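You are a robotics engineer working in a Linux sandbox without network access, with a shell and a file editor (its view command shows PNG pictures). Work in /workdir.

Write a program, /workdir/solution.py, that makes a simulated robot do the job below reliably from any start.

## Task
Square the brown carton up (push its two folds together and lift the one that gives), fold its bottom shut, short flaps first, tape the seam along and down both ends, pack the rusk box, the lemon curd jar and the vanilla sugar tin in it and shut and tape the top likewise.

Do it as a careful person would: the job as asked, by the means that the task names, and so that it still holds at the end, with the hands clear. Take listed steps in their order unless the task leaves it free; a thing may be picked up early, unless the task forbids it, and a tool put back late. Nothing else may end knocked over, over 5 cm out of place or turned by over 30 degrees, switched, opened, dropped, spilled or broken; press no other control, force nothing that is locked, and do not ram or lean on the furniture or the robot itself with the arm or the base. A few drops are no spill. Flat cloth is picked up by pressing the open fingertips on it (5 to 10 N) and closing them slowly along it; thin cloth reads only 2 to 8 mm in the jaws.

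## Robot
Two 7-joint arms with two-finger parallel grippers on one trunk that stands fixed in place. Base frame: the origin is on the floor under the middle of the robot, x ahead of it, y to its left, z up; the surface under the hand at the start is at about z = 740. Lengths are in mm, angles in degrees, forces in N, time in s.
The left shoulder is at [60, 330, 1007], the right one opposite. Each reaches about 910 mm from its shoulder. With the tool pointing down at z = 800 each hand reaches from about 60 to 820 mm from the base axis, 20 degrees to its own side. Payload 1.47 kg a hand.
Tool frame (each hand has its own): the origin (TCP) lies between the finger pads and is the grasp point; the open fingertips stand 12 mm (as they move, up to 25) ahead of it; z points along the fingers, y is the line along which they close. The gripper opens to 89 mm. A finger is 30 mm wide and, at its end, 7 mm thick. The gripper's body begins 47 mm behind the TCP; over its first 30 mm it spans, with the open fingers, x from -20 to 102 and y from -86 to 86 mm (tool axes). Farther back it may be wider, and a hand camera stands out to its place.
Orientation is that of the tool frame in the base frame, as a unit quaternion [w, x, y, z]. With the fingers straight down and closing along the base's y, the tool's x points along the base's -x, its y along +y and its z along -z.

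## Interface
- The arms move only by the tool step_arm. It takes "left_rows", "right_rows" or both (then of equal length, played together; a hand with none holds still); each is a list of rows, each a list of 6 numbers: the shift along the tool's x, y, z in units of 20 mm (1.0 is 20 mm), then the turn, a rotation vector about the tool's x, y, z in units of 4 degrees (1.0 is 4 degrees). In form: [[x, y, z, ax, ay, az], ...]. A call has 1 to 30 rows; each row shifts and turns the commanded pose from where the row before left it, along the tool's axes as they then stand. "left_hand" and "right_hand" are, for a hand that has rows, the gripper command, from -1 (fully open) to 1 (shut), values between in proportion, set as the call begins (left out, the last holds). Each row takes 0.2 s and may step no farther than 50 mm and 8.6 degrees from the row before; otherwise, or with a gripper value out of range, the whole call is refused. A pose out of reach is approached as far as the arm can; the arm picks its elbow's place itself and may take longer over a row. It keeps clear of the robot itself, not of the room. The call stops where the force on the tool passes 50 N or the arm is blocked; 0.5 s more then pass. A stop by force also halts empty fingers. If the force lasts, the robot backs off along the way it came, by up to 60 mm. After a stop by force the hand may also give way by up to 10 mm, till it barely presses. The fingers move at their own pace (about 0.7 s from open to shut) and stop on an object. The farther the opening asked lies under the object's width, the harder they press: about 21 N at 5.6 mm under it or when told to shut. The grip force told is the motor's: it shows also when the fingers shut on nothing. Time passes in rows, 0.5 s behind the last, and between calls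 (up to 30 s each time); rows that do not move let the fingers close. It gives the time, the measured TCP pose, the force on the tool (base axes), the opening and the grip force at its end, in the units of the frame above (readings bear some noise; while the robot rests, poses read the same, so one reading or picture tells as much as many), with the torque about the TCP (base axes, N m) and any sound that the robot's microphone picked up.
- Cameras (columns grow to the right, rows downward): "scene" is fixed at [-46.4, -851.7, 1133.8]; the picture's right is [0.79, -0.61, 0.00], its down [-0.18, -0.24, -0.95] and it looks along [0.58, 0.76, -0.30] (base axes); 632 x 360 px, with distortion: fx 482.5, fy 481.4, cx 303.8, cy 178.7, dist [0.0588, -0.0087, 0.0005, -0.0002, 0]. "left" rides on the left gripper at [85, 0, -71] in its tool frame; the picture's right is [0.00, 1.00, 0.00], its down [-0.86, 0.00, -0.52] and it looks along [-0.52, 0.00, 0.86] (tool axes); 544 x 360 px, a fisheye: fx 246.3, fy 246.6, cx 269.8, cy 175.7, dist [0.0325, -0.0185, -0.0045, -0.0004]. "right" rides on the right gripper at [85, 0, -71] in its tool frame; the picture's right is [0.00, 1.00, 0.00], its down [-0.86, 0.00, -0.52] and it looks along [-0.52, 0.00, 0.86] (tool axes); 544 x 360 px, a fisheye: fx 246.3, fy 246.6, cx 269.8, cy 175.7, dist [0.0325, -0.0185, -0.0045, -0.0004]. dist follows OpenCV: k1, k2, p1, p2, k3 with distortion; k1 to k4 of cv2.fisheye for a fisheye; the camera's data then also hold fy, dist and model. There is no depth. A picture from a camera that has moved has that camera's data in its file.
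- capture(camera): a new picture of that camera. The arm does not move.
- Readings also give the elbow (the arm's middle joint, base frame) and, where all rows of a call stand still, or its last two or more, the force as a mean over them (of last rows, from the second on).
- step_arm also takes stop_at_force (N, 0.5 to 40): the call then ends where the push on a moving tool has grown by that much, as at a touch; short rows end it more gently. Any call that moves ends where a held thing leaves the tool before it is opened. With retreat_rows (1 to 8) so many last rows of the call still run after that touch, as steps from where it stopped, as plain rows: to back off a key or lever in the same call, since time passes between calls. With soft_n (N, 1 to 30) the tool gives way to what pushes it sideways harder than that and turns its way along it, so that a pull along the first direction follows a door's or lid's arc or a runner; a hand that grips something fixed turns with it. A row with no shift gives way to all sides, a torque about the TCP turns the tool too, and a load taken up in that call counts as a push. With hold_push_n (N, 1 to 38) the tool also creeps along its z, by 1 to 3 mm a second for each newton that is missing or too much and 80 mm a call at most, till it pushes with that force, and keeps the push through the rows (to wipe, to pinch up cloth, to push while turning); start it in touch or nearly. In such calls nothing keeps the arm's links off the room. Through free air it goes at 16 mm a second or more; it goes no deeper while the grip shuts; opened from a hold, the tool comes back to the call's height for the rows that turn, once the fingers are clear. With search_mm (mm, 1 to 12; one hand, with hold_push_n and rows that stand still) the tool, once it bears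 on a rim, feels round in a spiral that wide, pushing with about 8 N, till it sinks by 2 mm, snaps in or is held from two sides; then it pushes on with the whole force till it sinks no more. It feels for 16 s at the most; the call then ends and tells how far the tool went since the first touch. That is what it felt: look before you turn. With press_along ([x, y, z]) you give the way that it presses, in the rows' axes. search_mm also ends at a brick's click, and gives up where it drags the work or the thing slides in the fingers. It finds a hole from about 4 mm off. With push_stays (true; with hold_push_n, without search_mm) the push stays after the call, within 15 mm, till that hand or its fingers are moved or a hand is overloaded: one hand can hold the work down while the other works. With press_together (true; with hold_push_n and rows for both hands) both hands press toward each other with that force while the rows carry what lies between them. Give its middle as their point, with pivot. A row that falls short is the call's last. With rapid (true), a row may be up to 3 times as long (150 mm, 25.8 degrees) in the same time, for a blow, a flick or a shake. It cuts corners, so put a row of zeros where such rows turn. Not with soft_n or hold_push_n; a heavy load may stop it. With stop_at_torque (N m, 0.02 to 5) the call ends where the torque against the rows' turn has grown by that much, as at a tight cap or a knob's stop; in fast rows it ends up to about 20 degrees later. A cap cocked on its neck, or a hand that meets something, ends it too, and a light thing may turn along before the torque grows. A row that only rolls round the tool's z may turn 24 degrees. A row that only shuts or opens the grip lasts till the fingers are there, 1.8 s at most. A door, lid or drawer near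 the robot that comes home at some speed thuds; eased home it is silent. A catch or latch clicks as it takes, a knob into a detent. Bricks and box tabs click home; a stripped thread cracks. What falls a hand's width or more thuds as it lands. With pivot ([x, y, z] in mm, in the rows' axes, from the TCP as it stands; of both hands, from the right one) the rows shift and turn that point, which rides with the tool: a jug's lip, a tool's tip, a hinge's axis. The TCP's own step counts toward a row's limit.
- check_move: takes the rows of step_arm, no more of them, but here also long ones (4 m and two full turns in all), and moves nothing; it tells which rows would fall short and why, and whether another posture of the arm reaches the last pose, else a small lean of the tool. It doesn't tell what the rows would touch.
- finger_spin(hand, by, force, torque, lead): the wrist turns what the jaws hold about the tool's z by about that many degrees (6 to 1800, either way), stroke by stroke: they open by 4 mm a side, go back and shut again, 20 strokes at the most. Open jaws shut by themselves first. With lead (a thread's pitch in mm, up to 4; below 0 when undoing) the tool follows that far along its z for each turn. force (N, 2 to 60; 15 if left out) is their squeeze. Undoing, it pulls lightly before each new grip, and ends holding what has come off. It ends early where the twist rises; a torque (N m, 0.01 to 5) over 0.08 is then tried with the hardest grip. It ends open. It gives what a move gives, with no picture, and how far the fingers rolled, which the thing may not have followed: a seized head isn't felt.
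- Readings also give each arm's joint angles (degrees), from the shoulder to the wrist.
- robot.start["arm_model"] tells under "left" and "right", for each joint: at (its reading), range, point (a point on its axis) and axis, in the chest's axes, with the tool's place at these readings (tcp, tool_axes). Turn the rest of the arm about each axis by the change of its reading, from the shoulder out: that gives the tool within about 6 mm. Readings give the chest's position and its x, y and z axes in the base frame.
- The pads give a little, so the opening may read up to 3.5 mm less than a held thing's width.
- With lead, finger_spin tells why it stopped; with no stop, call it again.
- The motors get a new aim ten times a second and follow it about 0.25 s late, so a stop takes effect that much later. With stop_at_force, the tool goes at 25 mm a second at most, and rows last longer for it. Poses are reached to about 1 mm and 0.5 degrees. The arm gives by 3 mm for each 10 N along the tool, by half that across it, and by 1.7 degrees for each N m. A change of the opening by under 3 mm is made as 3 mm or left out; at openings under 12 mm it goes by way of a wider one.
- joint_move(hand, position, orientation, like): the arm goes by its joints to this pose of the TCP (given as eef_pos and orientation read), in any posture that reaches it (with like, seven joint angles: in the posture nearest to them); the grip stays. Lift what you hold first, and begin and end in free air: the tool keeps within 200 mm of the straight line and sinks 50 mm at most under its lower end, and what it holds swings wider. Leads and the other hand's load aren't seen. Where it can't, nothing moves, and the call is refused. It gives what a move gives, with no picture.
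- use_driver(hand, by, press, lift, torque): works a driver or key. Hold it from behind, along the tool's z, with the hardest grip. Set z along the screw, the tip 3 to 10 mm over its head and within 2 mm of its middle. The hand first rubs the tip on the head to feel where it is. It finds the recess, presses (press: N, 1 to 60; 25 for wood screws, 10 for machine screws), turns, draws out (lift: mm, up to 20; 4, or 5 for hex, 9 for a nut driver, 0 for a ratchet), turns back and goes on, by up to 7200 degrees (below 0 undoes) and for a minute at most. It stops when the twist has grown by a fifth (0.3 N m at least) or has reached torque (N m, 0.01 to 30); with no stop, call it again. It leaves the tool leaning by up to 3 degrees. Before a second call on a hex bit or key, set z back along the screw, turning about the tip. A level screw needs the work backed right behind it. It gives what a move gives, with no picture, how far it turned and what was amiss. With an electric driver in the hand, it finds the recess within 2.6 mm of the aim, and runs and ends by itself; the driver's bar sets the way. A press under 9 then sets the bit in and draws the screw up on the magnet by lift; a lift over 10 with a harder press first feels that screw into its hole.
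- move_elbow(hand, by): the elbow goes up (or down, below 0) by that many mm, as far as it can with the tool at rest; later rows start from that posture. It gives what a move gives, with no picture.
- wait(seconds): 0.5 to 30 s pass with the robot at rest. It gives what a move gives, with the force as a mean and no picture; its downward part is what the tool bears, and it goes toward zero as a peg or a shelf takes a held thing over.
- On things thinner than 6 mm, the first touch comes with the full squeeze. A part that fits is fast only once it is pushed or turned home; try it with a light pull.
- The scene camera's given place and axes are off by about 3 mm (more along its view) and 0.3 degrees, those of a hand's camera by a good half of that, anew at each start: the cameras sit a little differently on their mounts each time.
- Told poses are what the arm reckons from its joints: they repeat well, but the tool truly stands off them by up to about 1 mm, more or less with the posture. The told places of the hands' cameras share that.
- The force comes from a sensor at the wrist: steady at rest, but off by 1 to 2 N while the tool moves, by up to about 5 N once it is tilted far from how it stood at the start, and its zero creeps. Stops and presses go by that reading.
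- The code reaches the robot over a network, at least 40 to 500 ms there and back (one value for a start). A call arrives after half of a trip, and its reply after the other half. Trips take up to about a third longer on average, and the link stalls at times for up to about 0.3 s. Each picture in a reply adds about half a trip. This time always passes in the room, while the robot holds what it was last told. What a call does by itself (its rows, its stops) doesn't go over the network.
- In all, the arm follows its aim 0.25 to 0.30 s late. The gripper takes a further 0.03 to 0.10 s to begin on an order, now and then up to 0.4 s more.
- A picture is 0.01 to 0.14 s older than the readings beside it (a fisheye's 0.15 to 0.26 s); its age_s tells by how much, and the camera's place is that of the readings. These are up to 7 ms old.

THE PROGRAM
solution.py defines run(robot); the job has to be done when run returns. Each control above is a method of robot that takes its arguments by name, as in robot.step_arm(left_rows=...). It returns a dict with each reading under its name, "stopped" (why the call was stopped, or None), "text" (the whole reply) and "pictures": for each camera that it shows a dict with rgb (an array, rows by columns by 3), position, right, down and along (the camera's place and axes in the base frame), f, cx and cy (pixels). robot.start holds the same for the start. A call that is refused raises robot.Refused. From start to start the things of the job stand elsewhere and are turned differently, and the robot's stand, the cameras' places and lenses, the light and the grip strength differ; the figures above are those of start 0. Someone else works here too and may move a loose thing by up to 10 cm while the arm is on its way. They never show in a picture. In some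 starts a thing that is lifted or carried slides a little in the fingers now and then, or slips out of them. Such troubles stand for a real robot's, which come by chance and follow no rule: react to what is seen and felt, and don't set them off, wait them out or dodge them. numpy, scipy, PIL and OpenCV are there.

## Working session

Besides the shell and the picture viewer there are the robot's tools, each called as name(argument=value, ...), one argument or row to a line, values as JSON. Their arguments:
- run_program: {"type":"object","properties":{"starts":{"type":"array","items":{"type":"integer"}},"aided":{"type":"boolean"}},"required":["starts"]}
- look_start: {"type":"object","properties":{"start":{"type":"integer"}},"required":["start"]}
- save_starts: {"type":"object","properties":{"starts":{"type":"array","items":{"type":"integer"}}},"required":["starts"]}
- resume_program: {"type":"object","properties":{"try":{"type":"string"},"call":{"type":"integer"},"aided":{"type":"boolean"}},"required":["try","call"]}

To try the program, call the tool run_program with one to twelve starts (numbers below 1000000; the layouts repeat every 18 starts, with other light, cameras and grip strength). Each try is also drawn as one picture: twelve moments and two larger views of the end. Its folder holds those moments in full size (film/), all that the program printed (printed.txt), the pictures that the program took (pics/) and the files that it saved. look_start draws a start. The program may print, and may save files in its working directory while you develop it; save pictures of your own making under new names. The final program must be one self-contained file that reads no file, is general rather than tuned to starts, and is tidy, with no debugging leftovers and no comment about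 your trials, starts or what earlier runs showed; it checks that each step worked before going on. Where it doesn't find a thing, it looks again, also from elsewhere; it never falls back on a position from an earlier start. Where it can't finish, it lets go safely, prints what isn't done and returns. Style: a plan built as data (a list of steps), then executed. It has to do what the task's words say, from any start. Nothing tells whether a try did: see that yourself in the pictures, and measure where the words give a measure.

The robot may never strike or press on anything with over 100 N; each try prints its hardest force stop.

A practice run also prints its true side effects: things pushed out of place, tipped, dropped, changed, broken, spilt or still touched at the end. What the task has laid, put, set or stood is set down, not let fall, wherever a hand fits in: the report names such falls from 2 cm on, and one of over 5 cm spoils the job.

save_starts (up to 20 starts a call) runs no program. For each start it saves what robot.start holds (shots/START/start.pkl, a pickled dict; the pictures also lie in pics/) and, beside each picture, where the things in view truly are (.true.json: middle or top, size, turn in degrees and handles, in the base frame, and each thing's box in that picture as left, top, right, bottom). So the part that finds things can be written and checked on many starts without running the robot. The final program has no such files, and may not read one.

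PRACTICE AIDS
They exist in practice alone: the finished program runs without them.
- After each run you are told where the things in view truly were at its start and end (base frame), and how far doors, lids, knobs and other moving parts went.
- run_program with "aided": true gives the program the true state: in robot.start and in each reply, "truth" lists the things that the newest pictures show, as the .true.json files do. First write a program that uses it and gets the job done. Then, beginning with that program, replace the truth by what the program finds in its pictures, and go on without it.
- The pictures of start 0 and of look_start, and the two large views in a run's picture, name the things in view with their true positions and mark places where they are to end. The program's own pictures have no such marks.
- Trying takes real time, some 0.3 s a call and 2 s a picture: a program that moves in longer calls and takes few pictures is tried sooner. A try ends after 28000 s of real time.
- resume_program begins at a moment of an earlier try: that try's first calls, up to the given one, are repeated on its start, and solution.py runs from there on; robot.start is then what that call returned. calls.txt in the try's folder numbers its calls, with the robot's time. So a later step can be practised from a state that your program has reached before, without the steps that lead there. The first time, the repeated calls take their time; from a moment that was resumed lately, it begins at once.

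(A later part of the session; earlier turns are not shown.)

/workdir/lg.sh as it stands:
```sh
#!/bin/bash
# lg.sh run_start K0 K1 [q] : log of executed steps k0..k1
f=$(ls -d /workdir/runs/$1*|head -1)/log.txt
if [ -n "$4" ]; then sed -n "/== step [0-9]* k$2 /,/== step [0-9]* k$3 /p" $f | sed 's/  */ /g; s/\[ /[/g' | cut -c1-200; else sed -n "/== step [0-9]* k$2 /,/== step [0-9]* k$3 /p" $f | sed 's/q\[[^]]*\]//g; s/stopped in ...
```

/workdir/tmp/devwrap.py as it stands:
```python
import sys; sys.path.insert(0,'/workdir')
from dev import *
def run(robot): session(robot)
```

View /workdir/tmp/v.png

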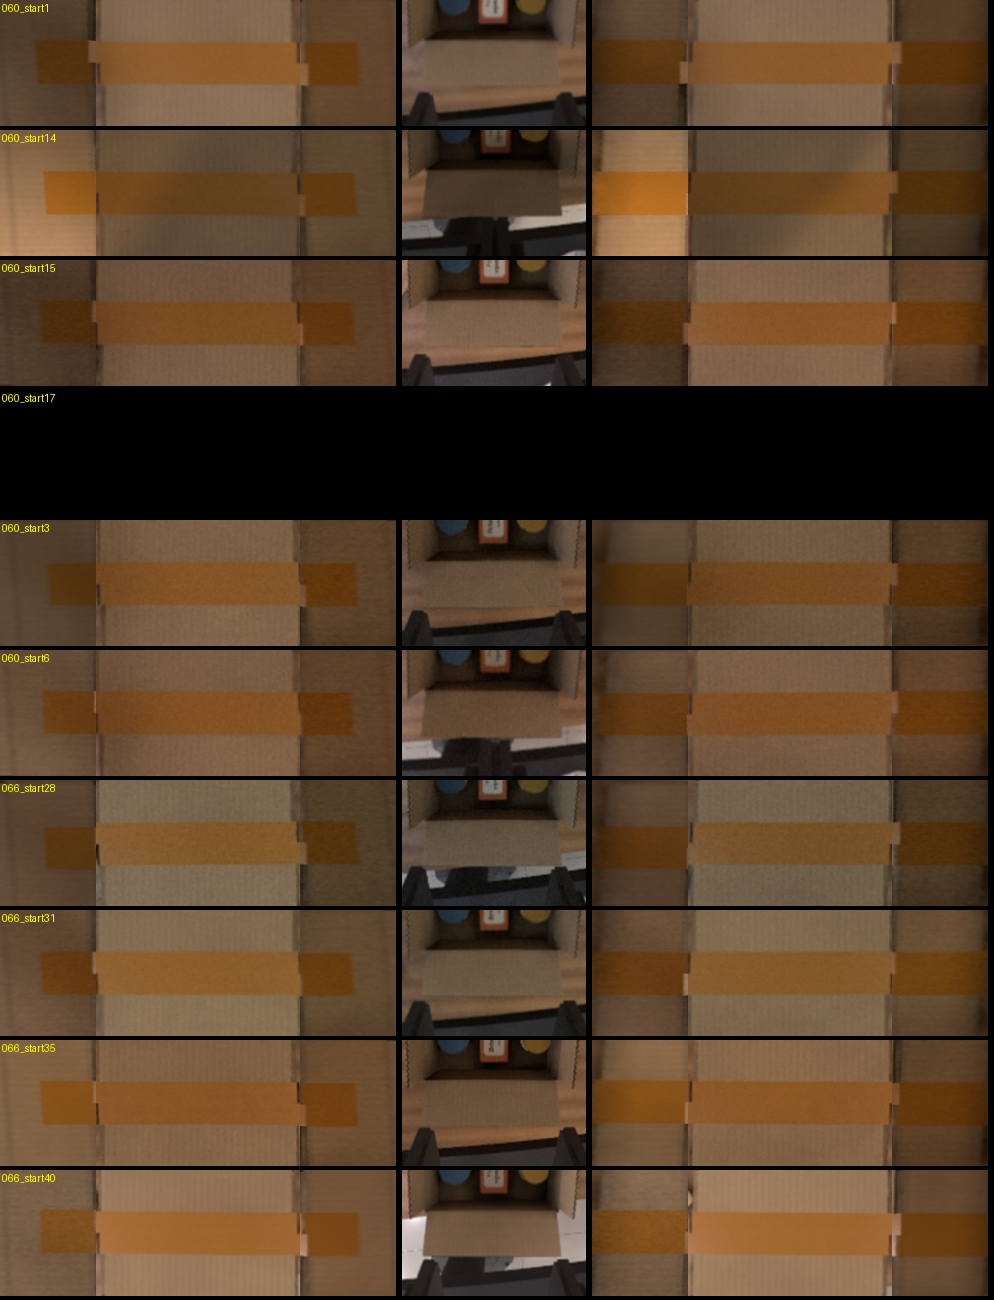

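```bash
cd /workdir && grep -H "Could not" runs/05[4-9]*/log.txt runs/06[0-5]*/log.txt 2>/dev/null | grep -v "park:\|drop:" | sed 's/runs.//; s/.log.txt//' | sort | uniq -c | cut -c1-150; cp tmp/devwrap.py solution.py
```

```text
      3 055_start16:Could not slide the flat carton to where there is room: the carton is not seen flat.
      1 055_start16:Could not slide the flat carton to where there is room: the right hand fell short by 407 mm and 16 degrees.
      1 055_start16:Could not slide the flat carton to where there is room: the right hand fell short by 411 mm and 16 degrees.
      1 055_start1:Could not check the tape on the bottom: there is no tape down the left end.
      3 055_start1:Could not pack the rusk box: the rusk box is no longer where it was.
      4 055_start1:Could not slide the flat carton to where there is room: the carton is not seen flat.
      1 055_start3:Could not check the tape on the bottom: there is no tape down the left end.
      5 055_start3:Could not have the tape gun at hand: the tape gun lies upturned.
      1 055_start3:Could not tape the bottom seam and both ends: the right hand fell short by 27 mm and 2 degrees.
      1 055_start3:Could not tape the bottom seam and both ends: the right hand fell short by 29 mm and 2 degrees.
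      5 055_start9:Could not find the things: the vanilla sugar tin is nowhere to be seen.
      5 058_start0:Could not raise the long top flaps: the long flaps do not stand upright.
      1 058_start16:Could not fold the long bottom flaps: the first long flap did not go down.
      1 058_start16:Could not have the tape gun at hand: the right hand fell short by 229 mm and 67 degrees.
      1 058_start16:Could not have the tape gun at hand: the right hand fell short by 230 mm and 70 degrees.
      2 058_start16:Could not have the tape gun at hand: the tape gun is nowhere to be seen.
      1 058_start16:Could not tape the bottom seam and both ends: the right hand fell short by 41 mm and 1 degrees.
      5 058_start2:Could not raise the long top flaps: the long flaps do not stand upright.
      5 058_start4:Could not raise the long top flaps: the long flaps do not stand upright.
      1 058_start4:Could not tape the bottom seam and both ends: the right hand does not find the carton.
      5 058_start5:Could not raise the long top flaps: the long flaps do not stand upright.
      1 058_start9:Could not pack the rusk box: the rusk box is not seen in the carton.
      4 058_start9:Could not raise the long top flaps: the long flaps do not stand upright.
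      1 058_start9:Could not tape the bottom seam and both ends: the right hand does not find the carton.
      3 059_start10:Could not fold the short top flaps: a short flap is not folded in.
      2 059_start10:Could not fold the short top flaps: the carton is not seen open or shorts in.
      1 059_start11:Could not fold the long top flaps: stopped in row 13 (left hand): the force on the tool passed its limit at 53 N (the readings are
      1 059_start11:Could not fold the long top flaps: stopped in row 14 (left hand): the force on the tool passed its limit at 56 N (the readings are
      1 059_start11:Could not fold the long top flaps: stopped in row 4 (left hand): the force on the tool passed its limit at 59 N (the readings are 
      1 059_start11:Could not fold the short top flaps: a short flap is not folded in.
      1 059_start11:Could not fold the short top flaps: stopped in row 8 (left hand): the force on the tool passed its limit at 64 N (the readings are
      1 059_start11:Could not fold the short top flaps: stopped in row 8 (right hand): the force on the tool passed its limit at 65 N (the readings ar
      5 059_start12:Could not pack the lemon curd jar: the lemon curd jar is no longer where it was.
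      3 059_start13:Could not fold the short top flaps: a short flap is not folded in.
      1 059_start13:Could not fold the short top flaps: stopped in row 8 (right hand): the force on the tool passed its limit at 63 N (the readings ar
      1 059_start13:Could not fold the short top flaps: stopped in row 8 (right hand): the force on the tool passed its limit at 67 N (the readings ar
      1 059_start13:Could not pack the rusk box: the right hand fell short by 5 mm and 0 degrees.
      1 059_start7:Could not check the tape on the bottom: the right hand fell short by 6 mm and 1 degrees.
      4 059_start7:Could not pack the lemon curd jar: the lemon curd jar is no longer where it was.
      1 059_start7:Could not tape the bottom seam and both ends: the right hand lost what it held.
      3 059_start8:Could not fold the short top flaps: a short flap is not folded in.
      1 059_start8:Could not fold the short top flaps: the carton is not seen open or shorts in.
      1 059_start8:Could not fold the short top flaps: the carton is not seen shorts in or open.
      1 060_start15:Could not check the tape on the top: the left hand fell short by 71 mm and 1 degrees.
      5 060_start17:Could not have the tape gun at hand: the tape gun lies upturned.
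      1 060_start17:Could not tape the bottom seam and both ends: the right hand lost what it held.
      1 060_start1:Could not pack the vanilla sugar tin: the fingers missed the vanilla sugar tin.
      1 060_start6:Could not put the tape gun down: the right hand lost what it held.
      1 060_start6:Could not spread the long top flaps: stopped in row 14 (right hand): the force on the tool passed its limit at 50 N (the readings a
      1 064_start17:Could not square the carton up: the fingers lost the fold of the carton.
```

run_program(
  starts=[36,37,38,39,41,42,43,44,45],
  aided=true,
)

```text
start 36: the program ran to its end; ended at 1063 s after 421 calls; force stops 0; side effects: none; picture: runs/067_start36/film.png
truly, at the start (base frame, mm): brown carton middle [399.0, -190.0, 742.0], turned -68.0 degrees; rusk box middle [342.0, 223.0, 770.0], turned 23.0 degrees; brown carton inside top [357.0, -207.0, 818.0], turned -68.0 degrees; lemon curd jar middle [363.0, 135.0, 772.0], turned 20.0 degrees; vanilla sugar tin middle [412.0, 57.0, 770.0], turned 20.0 degrees; gift board middle [372.0, 138.0, 745.0], turned 20.0 degrees; carton leaflet middle [698.0, 23.0, 873.0], turned -90.0 degrees; brown carton back wall middle [455.0, -328.0, 751.0], turned to 178.0 degrees (shut 90.0, open 0.0); brown carton back bottom flap middle [373.0, -362.0, 751.0], turned to 0.0 degrees (shut 90.0, open 0.0); brown carton back top flap middle [538.0, -295.0, 751.0], turned to 0.0 degrees (shut 90.0, open 0.0); brown carton left top flap middle [464.0, -125.0, 748.0], turned to 0.0 degrees (shut 90.0, open 0.0); brown carton left wall middle [385.0, -157.0, 748.0], turned to 2.0 degrees (shut 90.0, open 0.0); brown carton front bottom flap middle [316.0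, -223.0, 742.0], turned to 0.0 degrees (shut 90.0, open 0.0); brown carton left bottom flap middle [307.0, -189.0, 748.0], turned to 0.0 degrees (shut 90.0, open 0.0); brown carton front top flap middle [481.0, -156.0, 742.0], turned to 0.0 degrees (shut 90.0, open 0.0); red tape gun middle [421.0, -525.0, 769.0], turned 2.0 degrees
truly, at the end (base frame, mm): brown carton middle [510.0, -189.0, 792.0], turned -95.0 degrees; red tape gun middle [416.0, -521.0, 769.0], turned 2.0 degrees; brown carton right top flap middle [428.0, -253.0, 839.0], turned to 89.9 degrees (shut 90.0, open 0.0); brown carton right wall middle [423.0, -291.0, 792.0], turned to 92.2 degrees (shut 90.0, open 0.0); brown carton front top flap middle [472.0, -186.0, 843.0], turned to 90.1 degrees (shut 90.0, open 0.0); brown carton back top flap middle [395.0, -173.0, 843.0], turned to 90.2 degrees (shut 90.0, open 0.0); brown carton back wall middle [357.0, -170.0, 792.0], turned to 87.8 degrees (shut 90.0, open 0.0); checked napkin middle [525.0, -794.0, 758.0], its own corners [[562.0, -761.0, 741.0], [621.0, -852.0, 741.0], [537.0, -891.0, 741.0], [395.0, -685.0, 741.0]], 28% lying open; brown carton left top flap middle [438.0, -106.0, 839.0], turned to 89.9 degrees (shut 90.0, open 0.0)
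truly, parts that move: brown carton back wall turns from 90 (shut) to 0 (open) degrees: 178 at the start, 45 to 178 on the way, 87.8 at the end; brown carton back bottom flap turns from 90 (shut) to 0 (open) degrees: 0 at the start, 0 to 90.3 on the way, 90 at the end; brown carton back top flap turns from 90 (shut) to 0 (open) degrees: 0 at the start, -94.9 to 90.5 on the way, 90.2 at the end; brown carton left top flap turns from 90 (shut) to 0 (open) degrees: 0 at the start, 0 to 96.5 on the way, 89.9 at the end; brown carton left wall turns from 90 (shut) to 0 (open) degrees: 2 at the start, 2 to 135 on the way, 92.2 at the end; brown carton front bottom flap turns from 90 (shut) to 0 (open) degrees: 0 at the start, 0 to 90.7 on the way, 90 at the end; brown carton left bottom flap turns from 90 (shut) to 0 (open) degrees: 0 at the start, 0 to 121.8 on the way, 89.7 at the end; brown carton front top flap turns from 90 (shut) to 0 (open) degrees: 0 at the start, -95.7 to 90.3 on the way, 90.1 at the end
== end; undone 0

start 37: the program ran to its end; ended at 1032 s after 405 calls; force stops 0; side effects: none; picture: runs/067_start37/film.png
truly, at the start (base frame, mm): brown carton middle [369.0, -206.0, 742.0], turned -98.0 degrees; rusk box middle [524.0, 103.0, 770.0], turned -108.0 degrees; brown carton inside top [325.0, -200.0, 818.0], turned -98.0 degrees; lemon curd jar middle [444.0, 144.0, 772.0], turned -111.0 degrees; vanilla sugar tin middle [352.0, 157.0, 770.0], turned -111.0 degrees; gift board middle [440.0, 135.0, 745.0], turned -111.0 degrees; brown carton left wall middle [374.0, -171.0, 748.0], turned to 2.0 degrees (shut 90.0, open 0.0); brown carton left top flap middle [458.0, -183.0, 748.0], turned to 0.0 degrees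 (shut 90.0, open 0.0); brown carton front top flap middle [457.0, -219.0, 742.0], turned to 0.0 degrees (shut 90.0, open 0.0); brown carton back wall middle [348.0, -355.0, 751.0], turned to 178.0 degrees (shut 90.0, open 0.0); brown carton back top flap middle [436.0, -367.0, 751.0], turned to 0.0 degrees (shut 90.0, open 0.0); brown carton left bottom flap middle [290.0, -160.0, 748.0], turned to 0.0 degrees (shut 90.0, open 0.0); brown carton front bottom flap middle [281.0, -194.0, 742.0], turned to 0.0 degrees (shut 90.0, open 0.0); brown carton back bottom flap middle [260.0, -342.0, 751.0], turned to 0.0 degrees (shut 90.0, open 0.0); carton leaflet middle [776.0, 5.0, 873.0], turned -79.0 degrees; red tape gun middle [443.0, -549.0, 769.0], turned 18.0 degrees
truly, at the end (base frame, mm): brown carton middle [509.0, -179.0, 792.0], turned -95.0 degrees; red tape gun middle [441.0, -548.0, 769.0], turned 18.0 degrees; brown carton right top flap middle [428.0, -242.0, 839.0], turned to 90.0 degrees (shut 90.0, open 0.0); brown carton right wall middle [423.0, -280.0, 792.0], turned to 92.2 degrees (shut 90.0, open 0.0); brown carton front top flap middle [471.0, -175.0, 843.0], turned to 90.2 degrees (shut 90.0, open 0.0); brown carton back top flap middle [395.0, -162.0, 843.0], turned to 90.3 degrees (shut 90.0, open 0.0); brown carton back wall middle [357.0, -159.0, 792.0], turned to 87.8 degrees (shut 90.0, open 0.0); brown carton left top flap middle [438.0, -95.0, 839.0], turned to 89.9 degrees (shut 90.0, open 0.0)
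truly, parts that move: brown carton left wall turns from 90 (shut) to 0 (open) degrees: 2 at the start, 2 to 135 on the way, 92.2 at the end; brown carton left top flap turns from 90 (shut) to 0 (open) degrees: 0 at the start, 0 to 95.6 on the way, 89.9 at the end; brown carton front top flap turns from 90 (shut) to 0 (open) degrees: 0 at the start, -95 to 90.3 on the way, 90.2 at the end; brown carton back wall turns from 90 (shut) to 0 (open) degrees: 178 at the start, 45 to 178 on the way, 87.8 at the end; brown carton back top flap turns from 90 (shut) to 0 (open) degrees: 0 at the start, -93.8 to 90.4 on the way, 90.3 at the end; brown carton left bottom flap turns from 90 (shut) to 0 (open) degrees: 0 at the start, 0 to 132.3 on the way, 89.7 at the end; brown carton front bottom flap turns from 90 (shut) to 0 (open) degrees: 0 at the start, 0 to 90.7 on the way, 90 at the end; brown carton back bottom flap turns from 90 (shut) to 0 (open) degrees: 0 at the start, 0 to 90.3 on the way, 90 at the end
== end; undone 0

start 38: the program ran to its end; ended at 995 s after 401 calls; force stops 0; side effects: none; picture: runs/067_start38/film.png
truly, at the start (base frame, mm): brown carton middle [417.0, -209.0, 742.0], turned -94.0 degrees; rusk box middle [420.0, 157.0, 770.0], turned 4.0 degrees; brown carton inside top [372.0, -206.0, 818.0], turned -94.0 degrees; lemon curd jar middle [411.0, 67.0, 772.0], turned 1.0 degrees; vanilla sugar tin middle [433.0, -23.0, 770.0], turned 1.0 degrees; brown carton back top flap middle [495.0, -365.0, 751.0], turned to 0.0 degrees (shut 90.0, open 0.0); brown carton back wall middle [406.0, -358.0, 751.0], turned to 178.0 degrees (shut 90.0, open 0.0); brown carton front top flap middle [505.0, -215.0, 742.0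], turned to 0.0 degrees (shut 90.0, open 0.0); brown carton left top flap middle [504.0, -180.0, 748.0], turned to 0.0 degrees (shut 90.0, open 0.0); brown carton left wall middle [419.0, -174.0, 748.0], turned to 2.0 degrees (shut 90.0, open 0.0); red tape gun middle [440.0, -554.0, 769.0], turned -3.0 degrees; brown carton back bottom flap middle [317.0, -352.0, 751.0], turned to 0.0 degrees (shut 90.0, open 0.0); brown carton front bottom flap middle [328.0, -202.0, 742.0], turned to 0.0 degrees (shut 90.0, open 0.0); gift board middle [421.0, 67.0, 745.0], turned 1.0 degrees; brown carton left bottom flap middle [334.0, -168.0, 748.0], turned to 0.0 degrees (shut 90.0, open 0.0); carton leaflet middle [828.0, -35.0, 873.0], turned -94.0 degrees
truly, at the end (base frame, mm): brown carton middle [507.0, -266.0, 792.0], turned -97.0 degrees; brown carton right top flap middle [424.0, -327.0, 839.0], turned to 89.9 degrees (shut 90.0, open 0.0); red tape gun middle [437.0, -553.0, 769.0], turned -3.0 degrees; brown carton right wall middle [418.0, -365.0, 792.0], turned to 92.2 degrees (shut 90.0, open 0.0); brown carton front top flap middle [469.0, -261.0, 843.0], turned to 90.3 degrees (shut 90.0, open 0.0); brown carton back top flap middle [393.0, -246.0, 843.0], turned to 90.3 degrees (shut 90.0, open 0.0); brown carton back wall middle [355.0, -242.0, 792.0], turned to 87.8 degrees (shut 90.0, open 0.0); brown carton left top flap middle [438.0, -180.0, 839.0], turned to 89.9 degrees (shut 90.0, open 0.0); brown carton left wall middle [444.0, -143.0, 792.0], turned to 92.2 degrees (shut 90.0, open 0.0)
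truly, parts that move: brown carton back top flap turns from 90 (shut) to 0 (open) degrees: 0 at the start, -95.2 to 90.5 on the way, 90.3 at the end; brown carton back wall turns from 90 (shut) to 0 (open) degrees: 178 at the start, 45 to 178 on the way, 87.8 at the end; brown carton front top flap turns from 90 (shut) to 0 (open) degrees: 0 at the start, -95.7 to 90.3 on the way, 90.3 at the end; brown carton left top flap turns from 90 (shut) to 0 (open) degrees: 0 at the start, 0 to 96.4 on the way, 89.9 at the end; brown carton left wall turns from 90 (shut) to 0 (open) degrees: 2 at the start, 2 to 135 on the way, 92.2 at the end; brown carton back bottom flap turns from 90 (shut) to 0 (open) degrees: 0 at the start, 0 to 90.3 on the way, 90 at the end; brown carton front bottom flap turns from 90 (shut) to 0 (open) degrees: 0 at the start, 0 to 90.7 on the way, 90 at the end; brown carton left bottom flap turns from 90 (shut) to 0 (open) degrees: 0 at the start, 0 to 121.9 on the way, 89.7 at the end
== end; undone 0

start 39: the program ran to its end; ended at 1023 s after 403 calls; force stops 0; side effects: none; picture: runs/067_start39/film.png
truly, at the start (base frame, mm): brown carton middle [421.0, -54.0, 742.0], turned -94.0 degrees; rusk box middle [457.0, 310.0, 770.0], turned -50.0 degrees; brown carton inside top [376.0, -51.0, 818.0], turned -94.0 degrees; lemon curd jar middle [379.0, 264.0, 772.0], turned -53.0 degrees; vanilla sugar tin middle [319.0, 194.0, 770.0], turned -53.0 degrees; brown carton left wall middle [423.0, -19.0, 748.0], turned to 2.0 degrees (shut 90.0, open 0.0); brown carton left top flap middle [508.0, -24.0, 748.0], turned to 0.0 degrees (shut 90.0, open 0.0); brown carton front top flap middle [509.0, -60.0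, 742.0], turned to 0.0 degrees (shut 90.0, open 0.0); brown carton back wall middle [411.0, -203.0, 751.0], turned to 178.0 degrees (shut 90.0, open 0.0); brown carton back top flap middle [499.0, -209.0, 751.0], turned to 0.0 degrees (shut 90.0, open 0.0); gift board middle [385.0, 256.0, 745.0], turned -53.0 degrees; brown carton left bottom flap middle [338.0, -13.0, 748.0], turned to 0.0 degrees (shut 90.0, open 0.0); brown carton front bottom flap middle [332.0, -48.0, 742.0], turned to 0.0 degrees (shut 90.0, open 0.0); brown carton back bottom flap middle [322.0, -197.0, 751.0], turned to 0.0 degrees (shut 90.0, open 0.0); carton leaflet middle [736.0, 146.0, 873.0], turned -97.0 degrees; red tape gun middle [416.0, -454.0, 769.0], turned 15.0 degrees
truly, at the end (base frame, mm): brown carton middle [504.0, -181.0, 792.0], turned -96.0 degrees; red tape gun middle [414.0, -453.0, 769.0], turned 15.0 degrees; brown carton right top flap middle [422.0, -243.0, 839.0], turned to 90.0 degrees (shut 90.0, open 0.0); brown carton right wall middle [416.0, -281.0, 792.0], turned to 92.2 degrees (shut 90.0, open 0.0); checked napkin middle [525.0, -694.0, 758.0], its own corners [[562.0, -661.0, 741.0], [621.0, -752.0, 741.0], [537.0, -791.0, 741.0], [395.0, -585.0, 741.0]], 28% lying open; gift board middle [385.0, 256.0, 745.0], turned -53.0 degrees; brown carton front top flap middle [466.0, -177.0, 843.0], turned to 90.1 degrees (shut 90.0, open 0.0); brown carton back top flap middle [390.0, -162.0, 843.0], turned to 90.3 degrees (shut 90.0, open 0.0); brown carton back wall middle [352.0, -158.0, 792.0], turned to 87.8 degrees (shut 90.0, open 0.0); brown carton left top flap middle [435.0, -96.0, 839.0], turned to 90.0 degrees (shut 90.0, open 0.0)
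truly, parts that move: brown carton left wall turns from 90 (shut) to 0 (open) degrees: 2 at the start, 2 to 135 on the way, 92.2 at the end; brown carton left top flap turns from 90 (shut) to 0 (open) degrees: 0 at the start, 0 to 95.2 on the way, 90 at the end; brown carton front top flap turns from 90 (shut) to 0 (open) degrees: 0 at the start, -94.8 to 90.3 on the way, 90.1 at the end; brown carton back wall turns from 90 (shut) to 0 (open) degrees: 178 at the start, 45 to 178 on the way, 87.8 at the end; brown carton back top flap turns from 90 (shut) to 0 (open) degrees: 0 at the start, -95.6 to 90.4 on the way, 90.3 at the end; brown carton left bottom flap turns from 90 (shut) to 0 (open) degrees: 0 at the start, 0 to 152.7 on the way, 89.7 at the end; brown carton front bottom flap turns from 90 (shut) to 0 (open) degrees: 0 at the start, 0 to 90.5 on the way, 90 at the end; brown carton back bottom flap turns from 90 (shut) to 0 (open) degrees: 0 at the start, -1.6 to 90.3 on the way, 90 at the end
== end; undone 0

start 41: the program ran to its end; ended at 987 s after 396 calls; force stops 0; side effects: none; picture: runs/067_start41/film.png
truly, at the start (base frame, mm): brown carton middle [516.0, -166.0, 742.0], turned -79.0 degrees; rusk box middle [466.0, 81.0, 770.0], turned 164.0 degrees; brown carton inside top [473.0, -175.0, 818.0], turned -79.0 degrees; lemon curd jar middle [504.0, 163.0, 772.0], turned 161.0 degrees; vanilla sugar tin middle [515.0, 254.0, 770.0], turned 161.0 degrees; gift board middle [495.0, 166.0, 745.0], turned 161.0 degrees; brown carton front bottom flap middle [429.0, -183.0, 742.0], turned to 0.0 degrees (shut 90.0, open 0.0); brown carton left bottom flap middle [426.0, -148.0, 748.0], turned to 0.0 degrees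 (shut 90.0, open 0.0); brown carton back bottom flap middle [458.0, -330.0, 751.0], turned to 0.0 degrees (shut 90.0, open 0.0); brown carton left wall middle [510.0, -132.0, 748.0], turned to 2.0 degrees (shut 90.0, open 0.0); brown carton right bottom flap middle [468.0, -364.0, 744.0], turned to -0.0 degrees (shut 90.0, open 0.0); brown carton back wall middle [545.0, -313.0, 751.0], turned to 178.0 degrees (shut 90.0, open 0.0); brown carton right wall middle [552.0, -348.0, 744.0], turned to 2.0 degrees (shut 90.0, open 0.0); brown carton left top flap middle [593.0, -116.0, 748.0], turned to 0.0 degrees (shut 90.0, open 0.0); brown carton front top flap middle [604.0, -149.0, 742.0], turned to 0.0 degrees (shut 90.0, open 0.0); brown carton back top flap middle [632.0, -297.0, 751.0], turned to 0.0 degrees (shut 90.0, open 0.0)
truly, at the end (base frame, mm): brown carton middle [509.0, -182.0, 792.0], turned -95.0 degrees; red tape gun middle [437.0, -542.0, 769.0], turned 8.0 degrees; brown carton right top flap middle [427.0, -246.0, 839.0], turned to 90.0 degrees (shut 90.0, open 0.0); brown carton right wall middle [422.0, -284.0, 792.0], turned to 92.2 degrees (shut 90.0, open 0.0); brown carton front top flap middle [471.0, -179.0, 843.0], turned to 90.2 degrees (shut 90.0, open 0.0); brown carton back top flap middle [394.0, -166.0, 843.0], turned to 90.3 degrees (shut 90.0, open 0.0); brown carton back wall middle [356.0, -162.0, 792.0], turned to 87.8 degrees (shut 90.0, open 0.0); checked napkin middle [575.0, -794.0, 758.0], its own corners [[612.0, -761.0, 741.0], [671.0, -852.0, 741.0], [587.0, -891.0, 741.0], [445.0, -685.0, 741.0]], 28% lying open; brown carton left top flap middle [438.0, -99.0, 839.0], turned to 89.9 degrees (shut 90.0, open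 0.0); gift board middle [495.0, 166.0, 745.0], turned 161.0 degrees
truly, parts that move: brown carton front bottom flap turns from 90 (shut) to 0 (open) degrees: 0 at the start, 0 to 90.5 on the way, 90 at the end; brown carton left bottom flap turns from 90 (shut) to 0 (open) degrees: 0 at the start, 0 to 137.3 on the way, 89.7 at the end; brown carton back bottom flap turns from 90 (shut) to 0 (open) degrees: 0 at the start, 0 to 90.3 on the way, 90 at the end; brown carton left wall turns from 90 (shut) to 0 (open) degrees: 2 at the start, 2 to 135 on the way, 92.2 at the end; brown carton right bottom flap turns from 90 (shut) to 0 (open) degrees: -0 at the start, -0 to 124.1 on the way, 89.7 at the end; brown carton back wall turns from 90 (shut) to 0 (open) degrees: 178 at the start, 45 to 178 on the way, 87.8 at the end; brown carton right wall turns from 90 (shut) to 0 (open) degrees: 2 at the start, 2 to 135 on the way, 92.2 at the end; brown carton left top flap turns from 90 (shut) to 0 (open) degrees: 0 at the start, 0 to 95.2 on the way, 89.9 at the end
== end; undone 0

start 42: the program ran to its end; ended at 508 s after 219 calls; force stops 0; side effects: none; picture: runs/067_start42/film.png
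truly, at the start (base frame, mm): brown carton middle [435.0, -2.0, 742.0], turned -81.0 degrees; rusk box middle [429.0, 245.0, 770.0], turned 96.0 degrees; brown carton inside top [391.0, -8.0, 818.0], turned -81.0 degrees; lemon curd jar middle [519.0, 239.0, 772.0], turned 93.0 degrees; vanilla sugar tin middle [608.0, 263.0, 770.0], turned 93.0 degrees; brown carton left bottom flap middle [346.0, 20.0, 748.0], turned to 0.0 degrees (shut 90.0, open 0.0); brown carton left wall middle [430.0, 33.0, 748.0], turned to 2.0 degrees (shut 90.0, open 0.0); brown carton front bottom flap middle [347.0, -15.0, 742.0], turned to 0.0 degrees (shut 90.0, open 0.0); brown carton back bottom flap middle [370.0, -163.0, 751.0], turned to 0.0 degrees (shut 90.0, open 0.0); brown carton back wall middle [458.0, -150.0, 751.0], turned to 178.0 degrees (shut 90.0, open 0.0); brown carton left top flap middle [514.0, 46.0, 748.0], turned to 0.0 degrees (shut 90.0, open 0.0); brown carton front top flap middle [523.0, 12.0, 742.0], turned to 0.0 degrees (shut 90.0, open 0.0); brown carton back top flap middle [546.0, -136.0, 751.0], turned to 0.0 degrees (shut 90.0, open 0.0); gift board middle [518.0, 249.0, 745.0], turned 93.0 degrees
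truly, at the end (base frame, mm): brown carton middle [286.0, -436.0, 866.0], turned -152.0 degrees; rusk box middle [429.0, 245.0, 770.0], turned 96.0 degrees; lemon curd jar middle [519.0, 239.0, 772.0], turned 93.0 degrees; vanilla sugar tin middle [608.0, 263.0, 770.0], turned 93.0 degrees; brown carton back bottom flap middle [345.0, -546.0, 941.0], turned to 51.4 degrees (shut 90.0, open 0.0); brown carton left bottom flap middle [387.0, -469.0, 915.0], turned to 87.2 degrees (shut 90.0, open 0.0); brown carton front bottom flap middle [301.0, -463.0, 941.0], turned to 51.3 degrees (shut 90.0, open 0.0); brown carton left wall middle [421.0, -451.0, 866.0], turned to 89.7 degrees (shut 90.0, open 0.0); brown carton back wall middle [359.0, -572.0, 866.0], turned to 90.3 degrees (shut 90.0, open 0.0); brown carton right bottom flap middle [258.0, -539.0, 915.0], turned to 87.2 degrees (shut 90.0, open 0.0); brown carton right wall middle [224.0, -557.0, 866.0], turned to 89.7 degrees (shut 90.0, open 0.0); brown carton left top flap middle [421.0, -451.0, 782.0], turned to 0.0 degrees (shut 90.0, open 0.0); brown carton back top flap middle [359.0, -571.0, 778.0], turned to 1.0 degrees (shut 90.0, open 0.0); brown carton front top flap middle [287.0, -437.0, 778.0], turned to 1.3 degrees (shut 90.0, open 0.0); brown carton right top flap middle [224.0, -557.0, 782.0], turned to -0.0 degrees (shut 90.0, open 0.0); checked napkin middle [575.0, -694.0, 758.0], its own corners [[612.0, -661.0, 741.0], [671.0, -752.0, 741.0], [587.0, -791.0, 741.0], [445.0, -585.0, 741.0]], 28% lying open
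truly, parts that move: brown carton left bottom flap turns from 90 (shut) to 0 (open) degrees: 0 at the start, 0 to 132.2 on the way, 87.2 at the end; brown carton left wall turns from 90 (shut) to 0 (open) degrees: 2 at the start, 2 to 135 on the way, 89.7 at the end; brown carton front bottom flap turns from 90 (shut) to 0 (open) degrees: 0 at the start, 0 to 90.6 on the way, 51.3 at the end; brown carton back bottom flap turns from 90 (shut) to 0 (open) degrees: 0 at the start, 0 to 90.3 on the way, 51.4 at the end; brown carton back wall turns from 90 (shut) to 0 (open) degrees: 178 at the start, 45 to 178 on the way, 90.3 at the end; brown carton left top flap turns from 90 (shut) to 0 (open) degrees: 0 at the start, 0 to 0 on the way, 0 at the end; brown carton front top flap turns from 90 (shut) to 0 (open) degrees: 0 at the start, -3.2 to 2.3 on the way, 1.3 at the end; brown carton back top flap turns from 90 (shut) to 0 (open) degrees: 0 at the start, 0 to 5.3 on the way, 1 at the end
== end; undone 21
Could not tape the bottom seam and both ends: the tape gun has slid in the fingers.
Could not fold the long bottom flaps: the carton is not seen shorts in or ajar or shut.
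Could not fold the long bottom flaps: the carton is not seen shorts in or ajar or shut.
Could not fold the long bottom flaps: the carton is not seen shorts in or ajar or shut.
Could not fold the long bottom flaps: the carton is not seen shorts in or ajar or shut.
Could not fold the long bottom flaps: the carton is not seen shorts in or ajar or shut.

start 43: the program ran to its end; ended at 1062 s after 405 calls; force stops 0; side effects: none; picture: runs/067_start43/film.png
truly, at the start (base frame, mm): brown carton middle [426.0, -73.0, 742.0], turned -110.0 degrees; rusk box middle [342.0, 162.0, 770.0], turned 156.0 degrees; brown carton inside top [384.0, -57.0, 818.0], turned -110.0 degrees; lemon curd jar middle [392.0, 238.0, 772.0], turned 153.0 degrees; vanilla sugar tin middle [415.0, 327.0, 770.0], turned 153.0 degrees; brown carton left wall middle [438.0, -40.0, 748.0], turned to 2.0 degrees (shut 90.0, open 0.0); brown carton front top flap middle [509.0, -103.0, 742.0], turned to 0.0 degrees (shut 90.0, open 0.0); brown carton left top flap middle [518.0, -69.0, 748.0], turned to 0.0 degrees (shut 90.0, open 0.0); brown carton back wall middle [374.0, -213.0, 751.0], turned to 178.0 degrees (shut 90.0, open 0.0); brown carton back top flap middle [458.0, -244.0, 751.0], turned to 0.0 degrees (shut 90.0, open 0.0); gift board middle [383.0, 242.0, 745.0], turned 153.0 degrees; brown carton left bottom flap middle [359.0, -10.0, 748.0], turned to 0.0 degrees (shut 90.0, open 0.0); brown carton front bottom flap middle [343.0, -42.0, 742.0], turned to 0.0 degrees (shut 90.0, open 0.0); brown carton back bottom flap middle [291.0, -182.0, 751.0], turned to 0.0 degrees (shut 90.0, open 0.0); red tape gun middle [424.0, -430.0, 769.0], turned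 -1.0 degrees; carton leaflet middle [762.0, 159.0, 873.0], turned -89.0 degrees
truly, at the end (base frame, mm): brown carton middle [515.0, -182.0, 792.0], turned -96.0 degrees; red tape gun middle [422.0, -427.0, 769.0], turned -1.0 degrees; brown carton right top flap middle [432.0, -244.0, 839.0], turned to 90.0 degrees (shut 90.0, open 0.0); brown carton right wall middle [426.0, -281.0, 792.0], turned to 92.2 degrees (shut 90.0, open 0.0); checked napkin middle [525.0, -694.0, 758.0], its own corners [[562.0, -661.0, 741.0], [621.0, -752.0, 741.0], [537.0, -791.0, 741.0], [395.0, -585.0, 741.0]], 28% lying open; brown carton front top flap middle [477.0, -178.0, 843.0], turned to 90.1 degrees (shut 90.0, open 0.0); gift board middle [383.0, 243.0, 745.0], turned 153.0 degrees; brown carton back top flap middle [401.0, -163.0, 843.0], turned to 90.3 degrees (shut 90.0, open 0.0); brown carton back wall middle [363.0, -159.0, 792.0], turned to 87.8 degrees (shut 90.0, open 0.0); brown carton left top flap middle [446.0, -97.0, 839.0], turned to 90.0 degrees (shut 90.0, open 0.0)
truly, parts that move: brown carton left wall turns from 90 (shut) to 0 (open) degrees: 2 at the start, 2 to 135 on the way, 92.2 at the end; brown carton front top flap turns from 90 (shut) to 0 (open) degrees: 0 at the start, -95.2 to 90.3 on the way, 90.1 at the end; brown carton left top flap turns from 90 (shut) to 0 (open) degrees: 0 at the start, 0 to 96.4 on the way, 90 at the end; brown carton back wall turns from 90 (shut) to 0 (open) degrees: 178 at the start, 45 to 178 on the way, 87.8 at the end; brown carton back top flap turns from 90 (shut) to 0 (open) degrees: 0 at the start, -94.3 to 90.5 on the way, 90.3 at the end; brown carton left bottom flap turns from 90 (shut) to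 0 (open) degrees: 0 at the start, 0 to 128.9 on the way, 89.7 at the end; brown carton front bottom flap turns from 90 (shut) to 0 (open) degrees: 0 at the start, 0 to 90.7 on the way, 90 at the end; brown carton back bottom flap turns from 90 (shut) to 0 (open) degrees: 0 at the start, -0.1 to 90.3 on the way, 90 at the end
== end; undone 0

start 44: the program ran to its end; ended at 992 s after 414 calls; force stops 0; side effects: none; picture: runs/067_start44/film.png
truly, at the start (base frame, mm): brown carton middle [498.0, -123.0, 742.0], turned -121.0 degrees; rusk box middle [620.0, 194.0, 770.0], turned -90.0 degrees; brown carton inside top [460.0, -100.0, 818.0], turned -121.0 degrees; lemon curd jar middle [531.0, 210.0, 772.0], turned -93.0 degrees; vanilla sugar tin middle [440.0, 195.0, 770.0], turned -93.0 degrees; brown carton left wall middle [516.0, -93.0, 748.0], turned to 2.0 degrees (shut 90.0, open 0.0); brown carton front bottom flap middle [422.0, -77.0, 742.0], turned to 0.0 degrees (shut 90.0, open 0.0); brown carton left bottom flap middle [444.0, -49.0, 748.0], turned to 0.0 degrees (shut 90.0, open 0.0); brown carton back wall middle [420.0, -251.0, 751.0], turned to 178.0 degrees (shut 90.0, open 0.0); brown carton back bottom flap middle [344.0, -205.0, 751.0], turned to 0.0 degrees (shut 90.0, open 0.0); brown carton left top flap middle [589.0, -138.0, 748.0], turned to 0.0 degrees (shut 90.0, open 0.0); brown carton front top flap middle [574.0, -170.0, 742.0], turned to 0.0 degrees (shut 90.0, open 0.0); brown carton back top flap middle [496.0, -298.0, 751.0], turned to 0.0 degrees (shut 90.0, open 0.0); gift board middle [530.0, 200.0, 745.0], turned -93.0 degrees; red tape gun middle [538.0, -468.0, 769.0], turned 8.0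 degrees
truly, at the end (base frame, mm): brown carton middle [504.0, -144.0, 792.0], turned -88.0 degrees; red tape gun middle [534.0, -468.0, 769.0], turned 9.0 degrees; brown carton right wall middle [430.0, -255.0, 792.0], turned to 92.1 degrees (shut 90.0, open 0.0); brown carton right top flap middle [430.0, -217.0, 839.0], turned to 89.9 degrees (shut 90.0, open 0.0); brown carton back top flap middle [388.0, -142.0, 843.0], turned to 90.3 degrees (shut 90.0, open 0.0); brown carton front top flap middle [465.0, -145.0, 843.0], turned to 90.1 degrees (shut 90.0, open 0.0); checked napkin middle [625.0, -744.0, 758.0], its own corners [[662.0, -711.0, 741.0], [721.0, -802.0, 741.0], [637.0, -841.0, 741.0], [495.0, -635.0, 741.0]], 28% lying open; brown carton back wall middle [350.0, -143.0, 792.0], turned to 87.9 degrees (shut 90.0, open 0.0); gift board middle [530.0, 200.0, 745.0], turned -93.0 degrees
truly, parts that move: brown carton left wall turns from 90 (shut) to 0 (open) degrees: 2 at the start, 2 to 135 on the way, 92.1 at the end; brown carton front bottom flap turns from 90 (shut) to 0 (open) degrees: 0 at the start, 0 to 90.8 on the way, 90 at the end; brown carton left bottom flap turns from 90 (shut) to 0 (open) degrees: 0 at the start, 0 to 130.7 on the way, 89.7 at the end; brown carton back wall turns from 90 (shut) to 0 (open) degrees: 178 at the start, 45 to 178 on the way, 87.9 at the end; brown carton back bottom flap turns from 90 (shut) to 0 (open) degrees: 0 at the start, 0 to 90.3 on the way, 90 at the end; brown carton left top flap turns from 90 (shut) to 0 (open) degrees: 0 at the start, 0 to 96.7 on the way, 89.9 at the end; brown carton front top flap turns from 90 (shut) to 0 (open) degrees: 0 at the start, -95.9 to 90.3 on the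 way, 90.1 at the end; brown carton back top flap turns from 90 (shut) to 0 (open) degrees: 0 at the start, -95 to 90.5 on the way, 90.3 at the end
== end; undone 0

start 45: the program ran to its end; ended at 1424 s after 537 calls; force stops 5, the hardest at 64 N; side effects: napkin was pushed out of place; picture: runs/067_start45/film.png
truly, at the start (base frame, mm): brown carton middle [382.0, -175.0, 742.0], turned -83.0 degrees; rusk box middle [475.0, 64.0, 770.0], turned -84.0 degrees; brown carton inside top [338.0, -181.0, 818.0], turned -83.0 degrees; lemon curd jar middle [384.0, 70.0, 772.0], turned -87.0 degrees; vanilla sugar tin middle [296.0, 45.0, 770.0], turned -87.0 degrees; brown carton back top flap middle [490.0, -312.0, 751.0], turned to 0.0 degrees (shut 90.0, open 0.0); brown carton back wall middle [402.0, -324.0, 751.0], turned to 178.0 degrees (shut 90.0, open 0.0); gift board middle [385.0, 60.0, 745.0], turned -87.0 degrees; brown carton back bottom flap middle [314.0, -335.0, 751.0], turned to 0.0 degrees (shut 90.0, open 0.0); brown carton front top flap middle [471.0, -164.0, 742.0], turned to 0.0 degrees (shut 90.0, open 0.0); brown carton left top flap middle [462.0, -129.0, 748.0], turned to 0.0 degrees (shut 90.0, open 0.0); red tape gun middle [380.0, -574.0, 769.0], turned 11.0 degrees; carton leaflet middle [733.0, -15.0, 873.0], turned -73.0 degrees; brown carton left wall middle [378.0, -140.0, 748.0], turned to 2.0 degrees (shut 90.0, open 0.0); brown carton front bottom flap middle [294.0, -187.0, 742.0], turned to 0.0 degrees (shut 90.0, open 0.0); brown carton left bottom flap middle [294.0, -151.0, 748.0], turned to 0.0 degrees (shut 90.0, open 0.0)
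truly, at the end (base frame, mm): brown carton middle [530.0, -781.0, 792.0], turned 92.0 degrees; rusk box middle [592.0, -788.0, 764.0], turned 179.0 degrees; lemon curd jar middle [566.0, -729.0, 769.0], turned 114.0 degrees; vanilla sugar tin middle [571.0, -859.0, 767.0], turned 1.0 degrees; brown carton right top flap middle [602.0, -708.0, 840.0], turned to 88.4 degrees (shut 90.0, open 0.0); brown carton right wall middle [603.0, -670.0, 792.0], turned to 92.2 degrees (shut 90.0, open 0.0); brown carton front top flap middle [555.0, -780.0, 872.0], turned to 41.8 degrees (shut 90.0, open 0.0); brown carton right bottom flap middle [602.0, -708.0, 745.0], turned to 89.7 degrees (shut 90.0, open 0.0); brown carton back top flap middle [659.0, -782.0, 872.0], turned to 40.1 degrees (shut 90.0, open 0.0); red tape gun middle [692.0, -614.0, 769.0], turned 7.0 degrees
truly, parts that move: brown carton back top flap turns from 90 (shut) to 0 (open) degrees: 0 at the start, -96 to 90.5 on the way, 40.1 at the end; brown carton back wall turns from 90 (shut) to 0 (open) degrees: 178 at the start, 45 to 178 on the way, 87.8 at the end; brown carton back bottom flap turns from 90 (shut) to 0 (open) degrees: 0 at the start, -1 to 90.3 on the way, 90 at the end; brown carton front top flap turns from 90 (shut) to 0 (open) degrees: 0 at the start, -96.2 to 90.3 on the way, 41.8 at the end; brown carton left top flap turns from 90 (shut) to 0 (open) degrees: 0 at the start, 0 to 96.8 on the way, 88.4 at the end; brown carton left wall turns from 90 (shut) to 0 (open) degrees: 2 at the start, 2 to 135 on the way, 92.2 at the end; brown carton front bottom flap turns from 90 (shut) to 0 (open) degrees: 0 at the start, 0 to 90.8 on the way, 90 at the end; brown carton left bottom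 flap turns from 90 (shut) to 0 (open) degrees: 0 at the start, 0 to 129.2 on the way, 89.7 at the end
== step 21 k29 (resume call 537) fold the long top flaps
Could not pack the vanilla sugar tin: the fingers missed the vanilla sugar tin.
Could not pack the vanilla sugar tin: the right hand lost what it held.
Could not tape the top seam and both ends: the tape gun has slid in the fingers.
While letting go: stopped in row 5 (right hand): the force on the tool passed its limit at 56 N (the readings are from after the s
While letting go: stopped in row 29 (right hand): the force on the tool passed its limit at 61 N (the readings are from after the 
While letting go: the right hand fell short by 31 mm and 2 degrees.
Could not have the tape gun at hand: the right hand fell short by 24 mm and 2 degrees.
While letting go: stopped in row 30 (right hand): the force on the tool passed its limit at 62 N (the readings are from after the 
While letting go: stopped in row 5 (right hand): the force on the tool passed its limit at 64 N (the readings are from after the s
While letting go: stopped in row 6 (right hand): the force on the tool passed its limit at 60 N (the readings are from after the s
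Could not have the tape gun at hand: the tape gun is nowhere to be seen.
Could not fold the long top flaps: the carton is not seen shorts in or ajar or shut.
```

```bash
cd /workdir; ./lg.sh 067_start42 8 9 | cut -c1-150 | head -40
```

```text
== step 8 k8 (resume call 118) tape the bottom seam and both ends
 #119 s9 r:[361 -235 1130] F[0.5 0.2 -0.3] w0 
 SEE#121 held shut 0.45 [428 -180 866] -106 err [-1.8 -0. -0.9] skew=-2 | bBf=88 fBf=90 lBf=90 lw=92 rBf=90 0.3s
 #122 s13 r:[588 -470 1030] F[0.5 -0.1 0.1] w0 
 #123 s4 r:[588 -469 993] F[0.1 0. 0.1] w0 
 SEE#125 tape gun 0.94 [842 -480 770] 5 | 0.1s
 SEE#125 upturned tape gun 0.48 [859 -418 770] 4 | 0.1s
 SEE#125 tape gun on edge 0.48 [837 -447 770] 4 | 0.1s
 #126 s7 r:[644 -466 881] F[-0.2 0.1 -0.4] w44 
 #127 s10 r:[644 -467 783] F[0.4 0.4 0. ] w44 
 #128 s12 r:[644 -466 768] F[0.4 0. 2.6] w44 S 11 (right hand): the force on the tool changed by as much as was asked; the
 #129 s1 r:[644 -466 768] F[0.7 -0.6 3.4] w22 
 #132 s4 r:[644 -466 795] F[0.8 -0.2 -4.2] w22 
 ! hands 69 at row 40/46 gun-left 24 at 36
 #133 s30 r:[427 -376 1140] F[0.4 -0.2 -4.3] w22 
 #134 s16 r:[474 -42 1134] F[1. -0.6 -3.9] w22 
 #135 s9 l:[418 -200 944] F[-1.5 2.5 12.4] w0 r:[465 -40 1054] F[0.1 -0.2 -4.4] w22 
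TROUBLE the tape gun has slid in the fingers | [1213, 49] right_elbow: [217.9, -215, 1231.0] chest position: [0.1, 0.3, 1007.1] chest axes: [[1, 0, 0.
 TRUE [355, -162, 866.0] -105.0 90 bBf=88 btf=2 bw=88 fBf=90 ftf=-0 lBf=90 ltf=0 lw=92 rusk box:[429, 245, 770.0]96,0 lemon curd jar:[519, 239, 772.0]
 TRUE [355, -162, 866.0] -105.0 90 bBf=88 btf=2 bw=88 fBf=90 ftf=-0 lBf=90 ltf=0 lw=92 rusk box:[429, 245, 770.0]96,0 lemon curd jar:[519, 239, 772.0]
Could not tape the bottom seam and both ends: the tape gun has slid in the fingers.
 #140 s4 l:[410 -192 996] F[-1. -0.6 -0.3] w0 
 #141 s7 r:[466 -41 1158] F[0.8 -0.1 -4.6] w22 
 ! hands 29 at row 4/45 gun-left 9 at 4
 #142 s30 r:[489 -458 958] F[1.3 -0.4 -2.6] w22 
 #143 s15 r:[646 -467 798] F[0. -0.1 -1.7] w22 
 #144 s10 r:[646 -466 798] F[-0.3 0.1 -1.7] w22 S 3 (right hand): the force on the tool changed by as much as was asked; the 
 #145 s1 r:[646 -466 799] F[0.4 0.2 0.2] w44 
 #146 s2 r:[646 -465 868] F[0.3 0.4 0. ] w44 
 #147 s25 l:[401 501 1031] F[0.6 -0.1 0.1] w0 
 #148 s10 r:[400 -502 1031] F[0.6 0.1 -0.6] w44 
== step 6 k9 (resume call 148) have the tape gun at hand
```

```bash
cd /workdir && grep -n "^== step" runs/067_start45/log.txt | tail -14 | cut -c1-90; sed -n '/== step 22 /,/== step 20 /p' runs/067_start45/log.txt | sed 's/q\[[^]]*\]//g; s/stopped in row/S/; s/\.0,/,/g; s/  */ /g; s/\[ /[/g' | cut -c1-140 | head -34
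```

```text
250:== step 16 k16 (resume call 249) pack the lemon curd jar
274:== step 17 k17 (resume call 274) pack the vanilla sugar tin
298:== step 17 k18 (resume call 299) pack the vanilla sugar tin
331:== step 17 k19 (resume call 332) pack the vanilla sugar tin
358:== step 18 k20 (resume call 358) raise the long top flaps
370:== step 19 k21 (resume call 371) fold the short top flaps
383:== step 20 k22 (resume call 383) have the tape gun at hand
384:== step 21 k23 (resume call 383) fold the long top flaps
402:== step 22 k24 (resume call 402) tape the top seam and both ends
437:== step 20 k25 (resume call 433) have the tape gun at hand
457:== step 20 k26 (resume call 447) have the tape gun at hand
616:== step 20 k27 (resume call 522) have the tape gun at hand
617:== step 21 k28 (resume call 522) fold the long top flaps
638:== step 21 k29 (resume call 537) fold the long top flaps
== step 22 k24 (resume call 402) tape the top seam and both ends
 #403 t1078 step9 r:[367 -269 1058] F[-1.1 -0.3 -1. ] w0 
 SEE#405 held shut 0.50 [426 -208 793] -97 err [-1.6 2.3 0.1] skew=1 | btf=90 ftf=90 ltf=90 lw=92 rtf=90 0.3s
 #406 t1084 step13 r:[590 -621 1029] F[-1.9 0.1 -1.5] w0 
 #407 t1086 step4 r:[589 -621 994] F[-1.6 0.2 -1. ] w0 
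 SEE#409 tape gun 0.83 [844 -629 770] 5 | 0.1s
 SEE#409 upturned tape gun 0.47 [859 -562 770] 5 | 0.1s
 SEE#409 tape gun on edge 0.49 [837 -599 770] 3 | 0.1s
 #410 t1091 step7 r:[646 -613 880] F[-1.5 0.4 -1. ] w44 
 #411 t1096 step10 r:[646 -614 783] F[-1.8 0.2 -0.9] w44 
 #412 t1099 step12 r:[646 -614 769] F[-2.1 0.5 1.6] w44 S 11 (right hand): the force on the tool changed by as much as was asked; the
 #413 t1100 step1 r:[646 -614 769] F[-2.8 0.5 2.4] w22 
 #416 t1104 step4 r:[647 -614 798] F[-1.6 0.5 -5. ] w22 
 ! hands 63 at row 40/43 gun-left 21 at 36
 #417 t1111 step30 r:[450 -343 1071] F[-1.6 -0.3 -5. ] w22 
 #418 t1115 step13 r:[453 -65 1063] F[-1.6 -0.1 -5.3] w22 
 #419 t1117 step9 l:[421 -233 870] F[-1.6 6.1 13.4] w0 r:[441 -65 983] F[-1.6 -0.3 -5.3] w22 
TROUBLE the tape gun has slid in the fingers | [1213, 49] right_elbow: [219.9, -243.9, 1243.0] chest position: [-0.2, 0.3, 1007.1] chest axe
 TRUE [501, -219, 792.0] -97.0 90 bBf=90 btf=90 bw=88 ftf=90 lBf=90 ltf=90 lw=92 rBf=90 rtf=90 rw=92 rusk box:[431, -206, 763.0]-7,0 lemon c
 TRUE [501, -219, 792.0] -97.0 90 bBf=90 btf=90 bw=88 ftf=90 lBf=90 ltf=90 lw=92 rBf=90 rtf=90 rw=92 rusk box:[431, -206, 763.0]-7,0 lemon c
Could not tape the top seam and both ends: the tape gun has slid in the fingers.
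 #424 t1123 step8 l:[414 -226 997] F[0.9 0.3 0.1] w0 
 #425 t1125 step7 r:[442 -66 1085] F[-1.5 0.1 -5.3] w22 
 ! hands 2 at row 4/42 gun-left 5 at 6
 #426 t1132 step30 r:[542 -523 942] F[-5.4 3.1 11.2] w22 
 #427 t1134 step12 r:[573 -563 940] F[-0.6 -0.6 -5.4] w22 S 5 (right hand): the force on the tool passed its limit at 56 N (the reading
While letting go: S 5 (right hand): the force on the tool passed its limit at 56 N (the readings are from after the stop); the commanded pos
 #428 t1135 step2 l:[407 -220 1008] F[0.4 0.5 0.2] w0 
 #429 t1138 step10 r:[571 -564 1086] F[-1.3 0.2 -5.4] w22 
 #430 t1144 step30 r:[604 -572 899] F[-0.1 -0.1 -7.1] w22 S 29 (right hand): the force on the tool passed its limit at 61 N (the readin
While letting go: S 29 (right hand): the force on the tool passed its limit at 61 N (the readings are from after the stop); the commanded po
 #431 t1146 step2 l:[401 -213 1020] F[0.6 0.6 0.1] w0 
 #432 t1149 step13 r:[605 -570 1092] F[-1.3 0.4 -5.1] w22 
 #433 t1156 step30 r:[597 -579 890] F[-4.9 2.9 25.4] w22 
```

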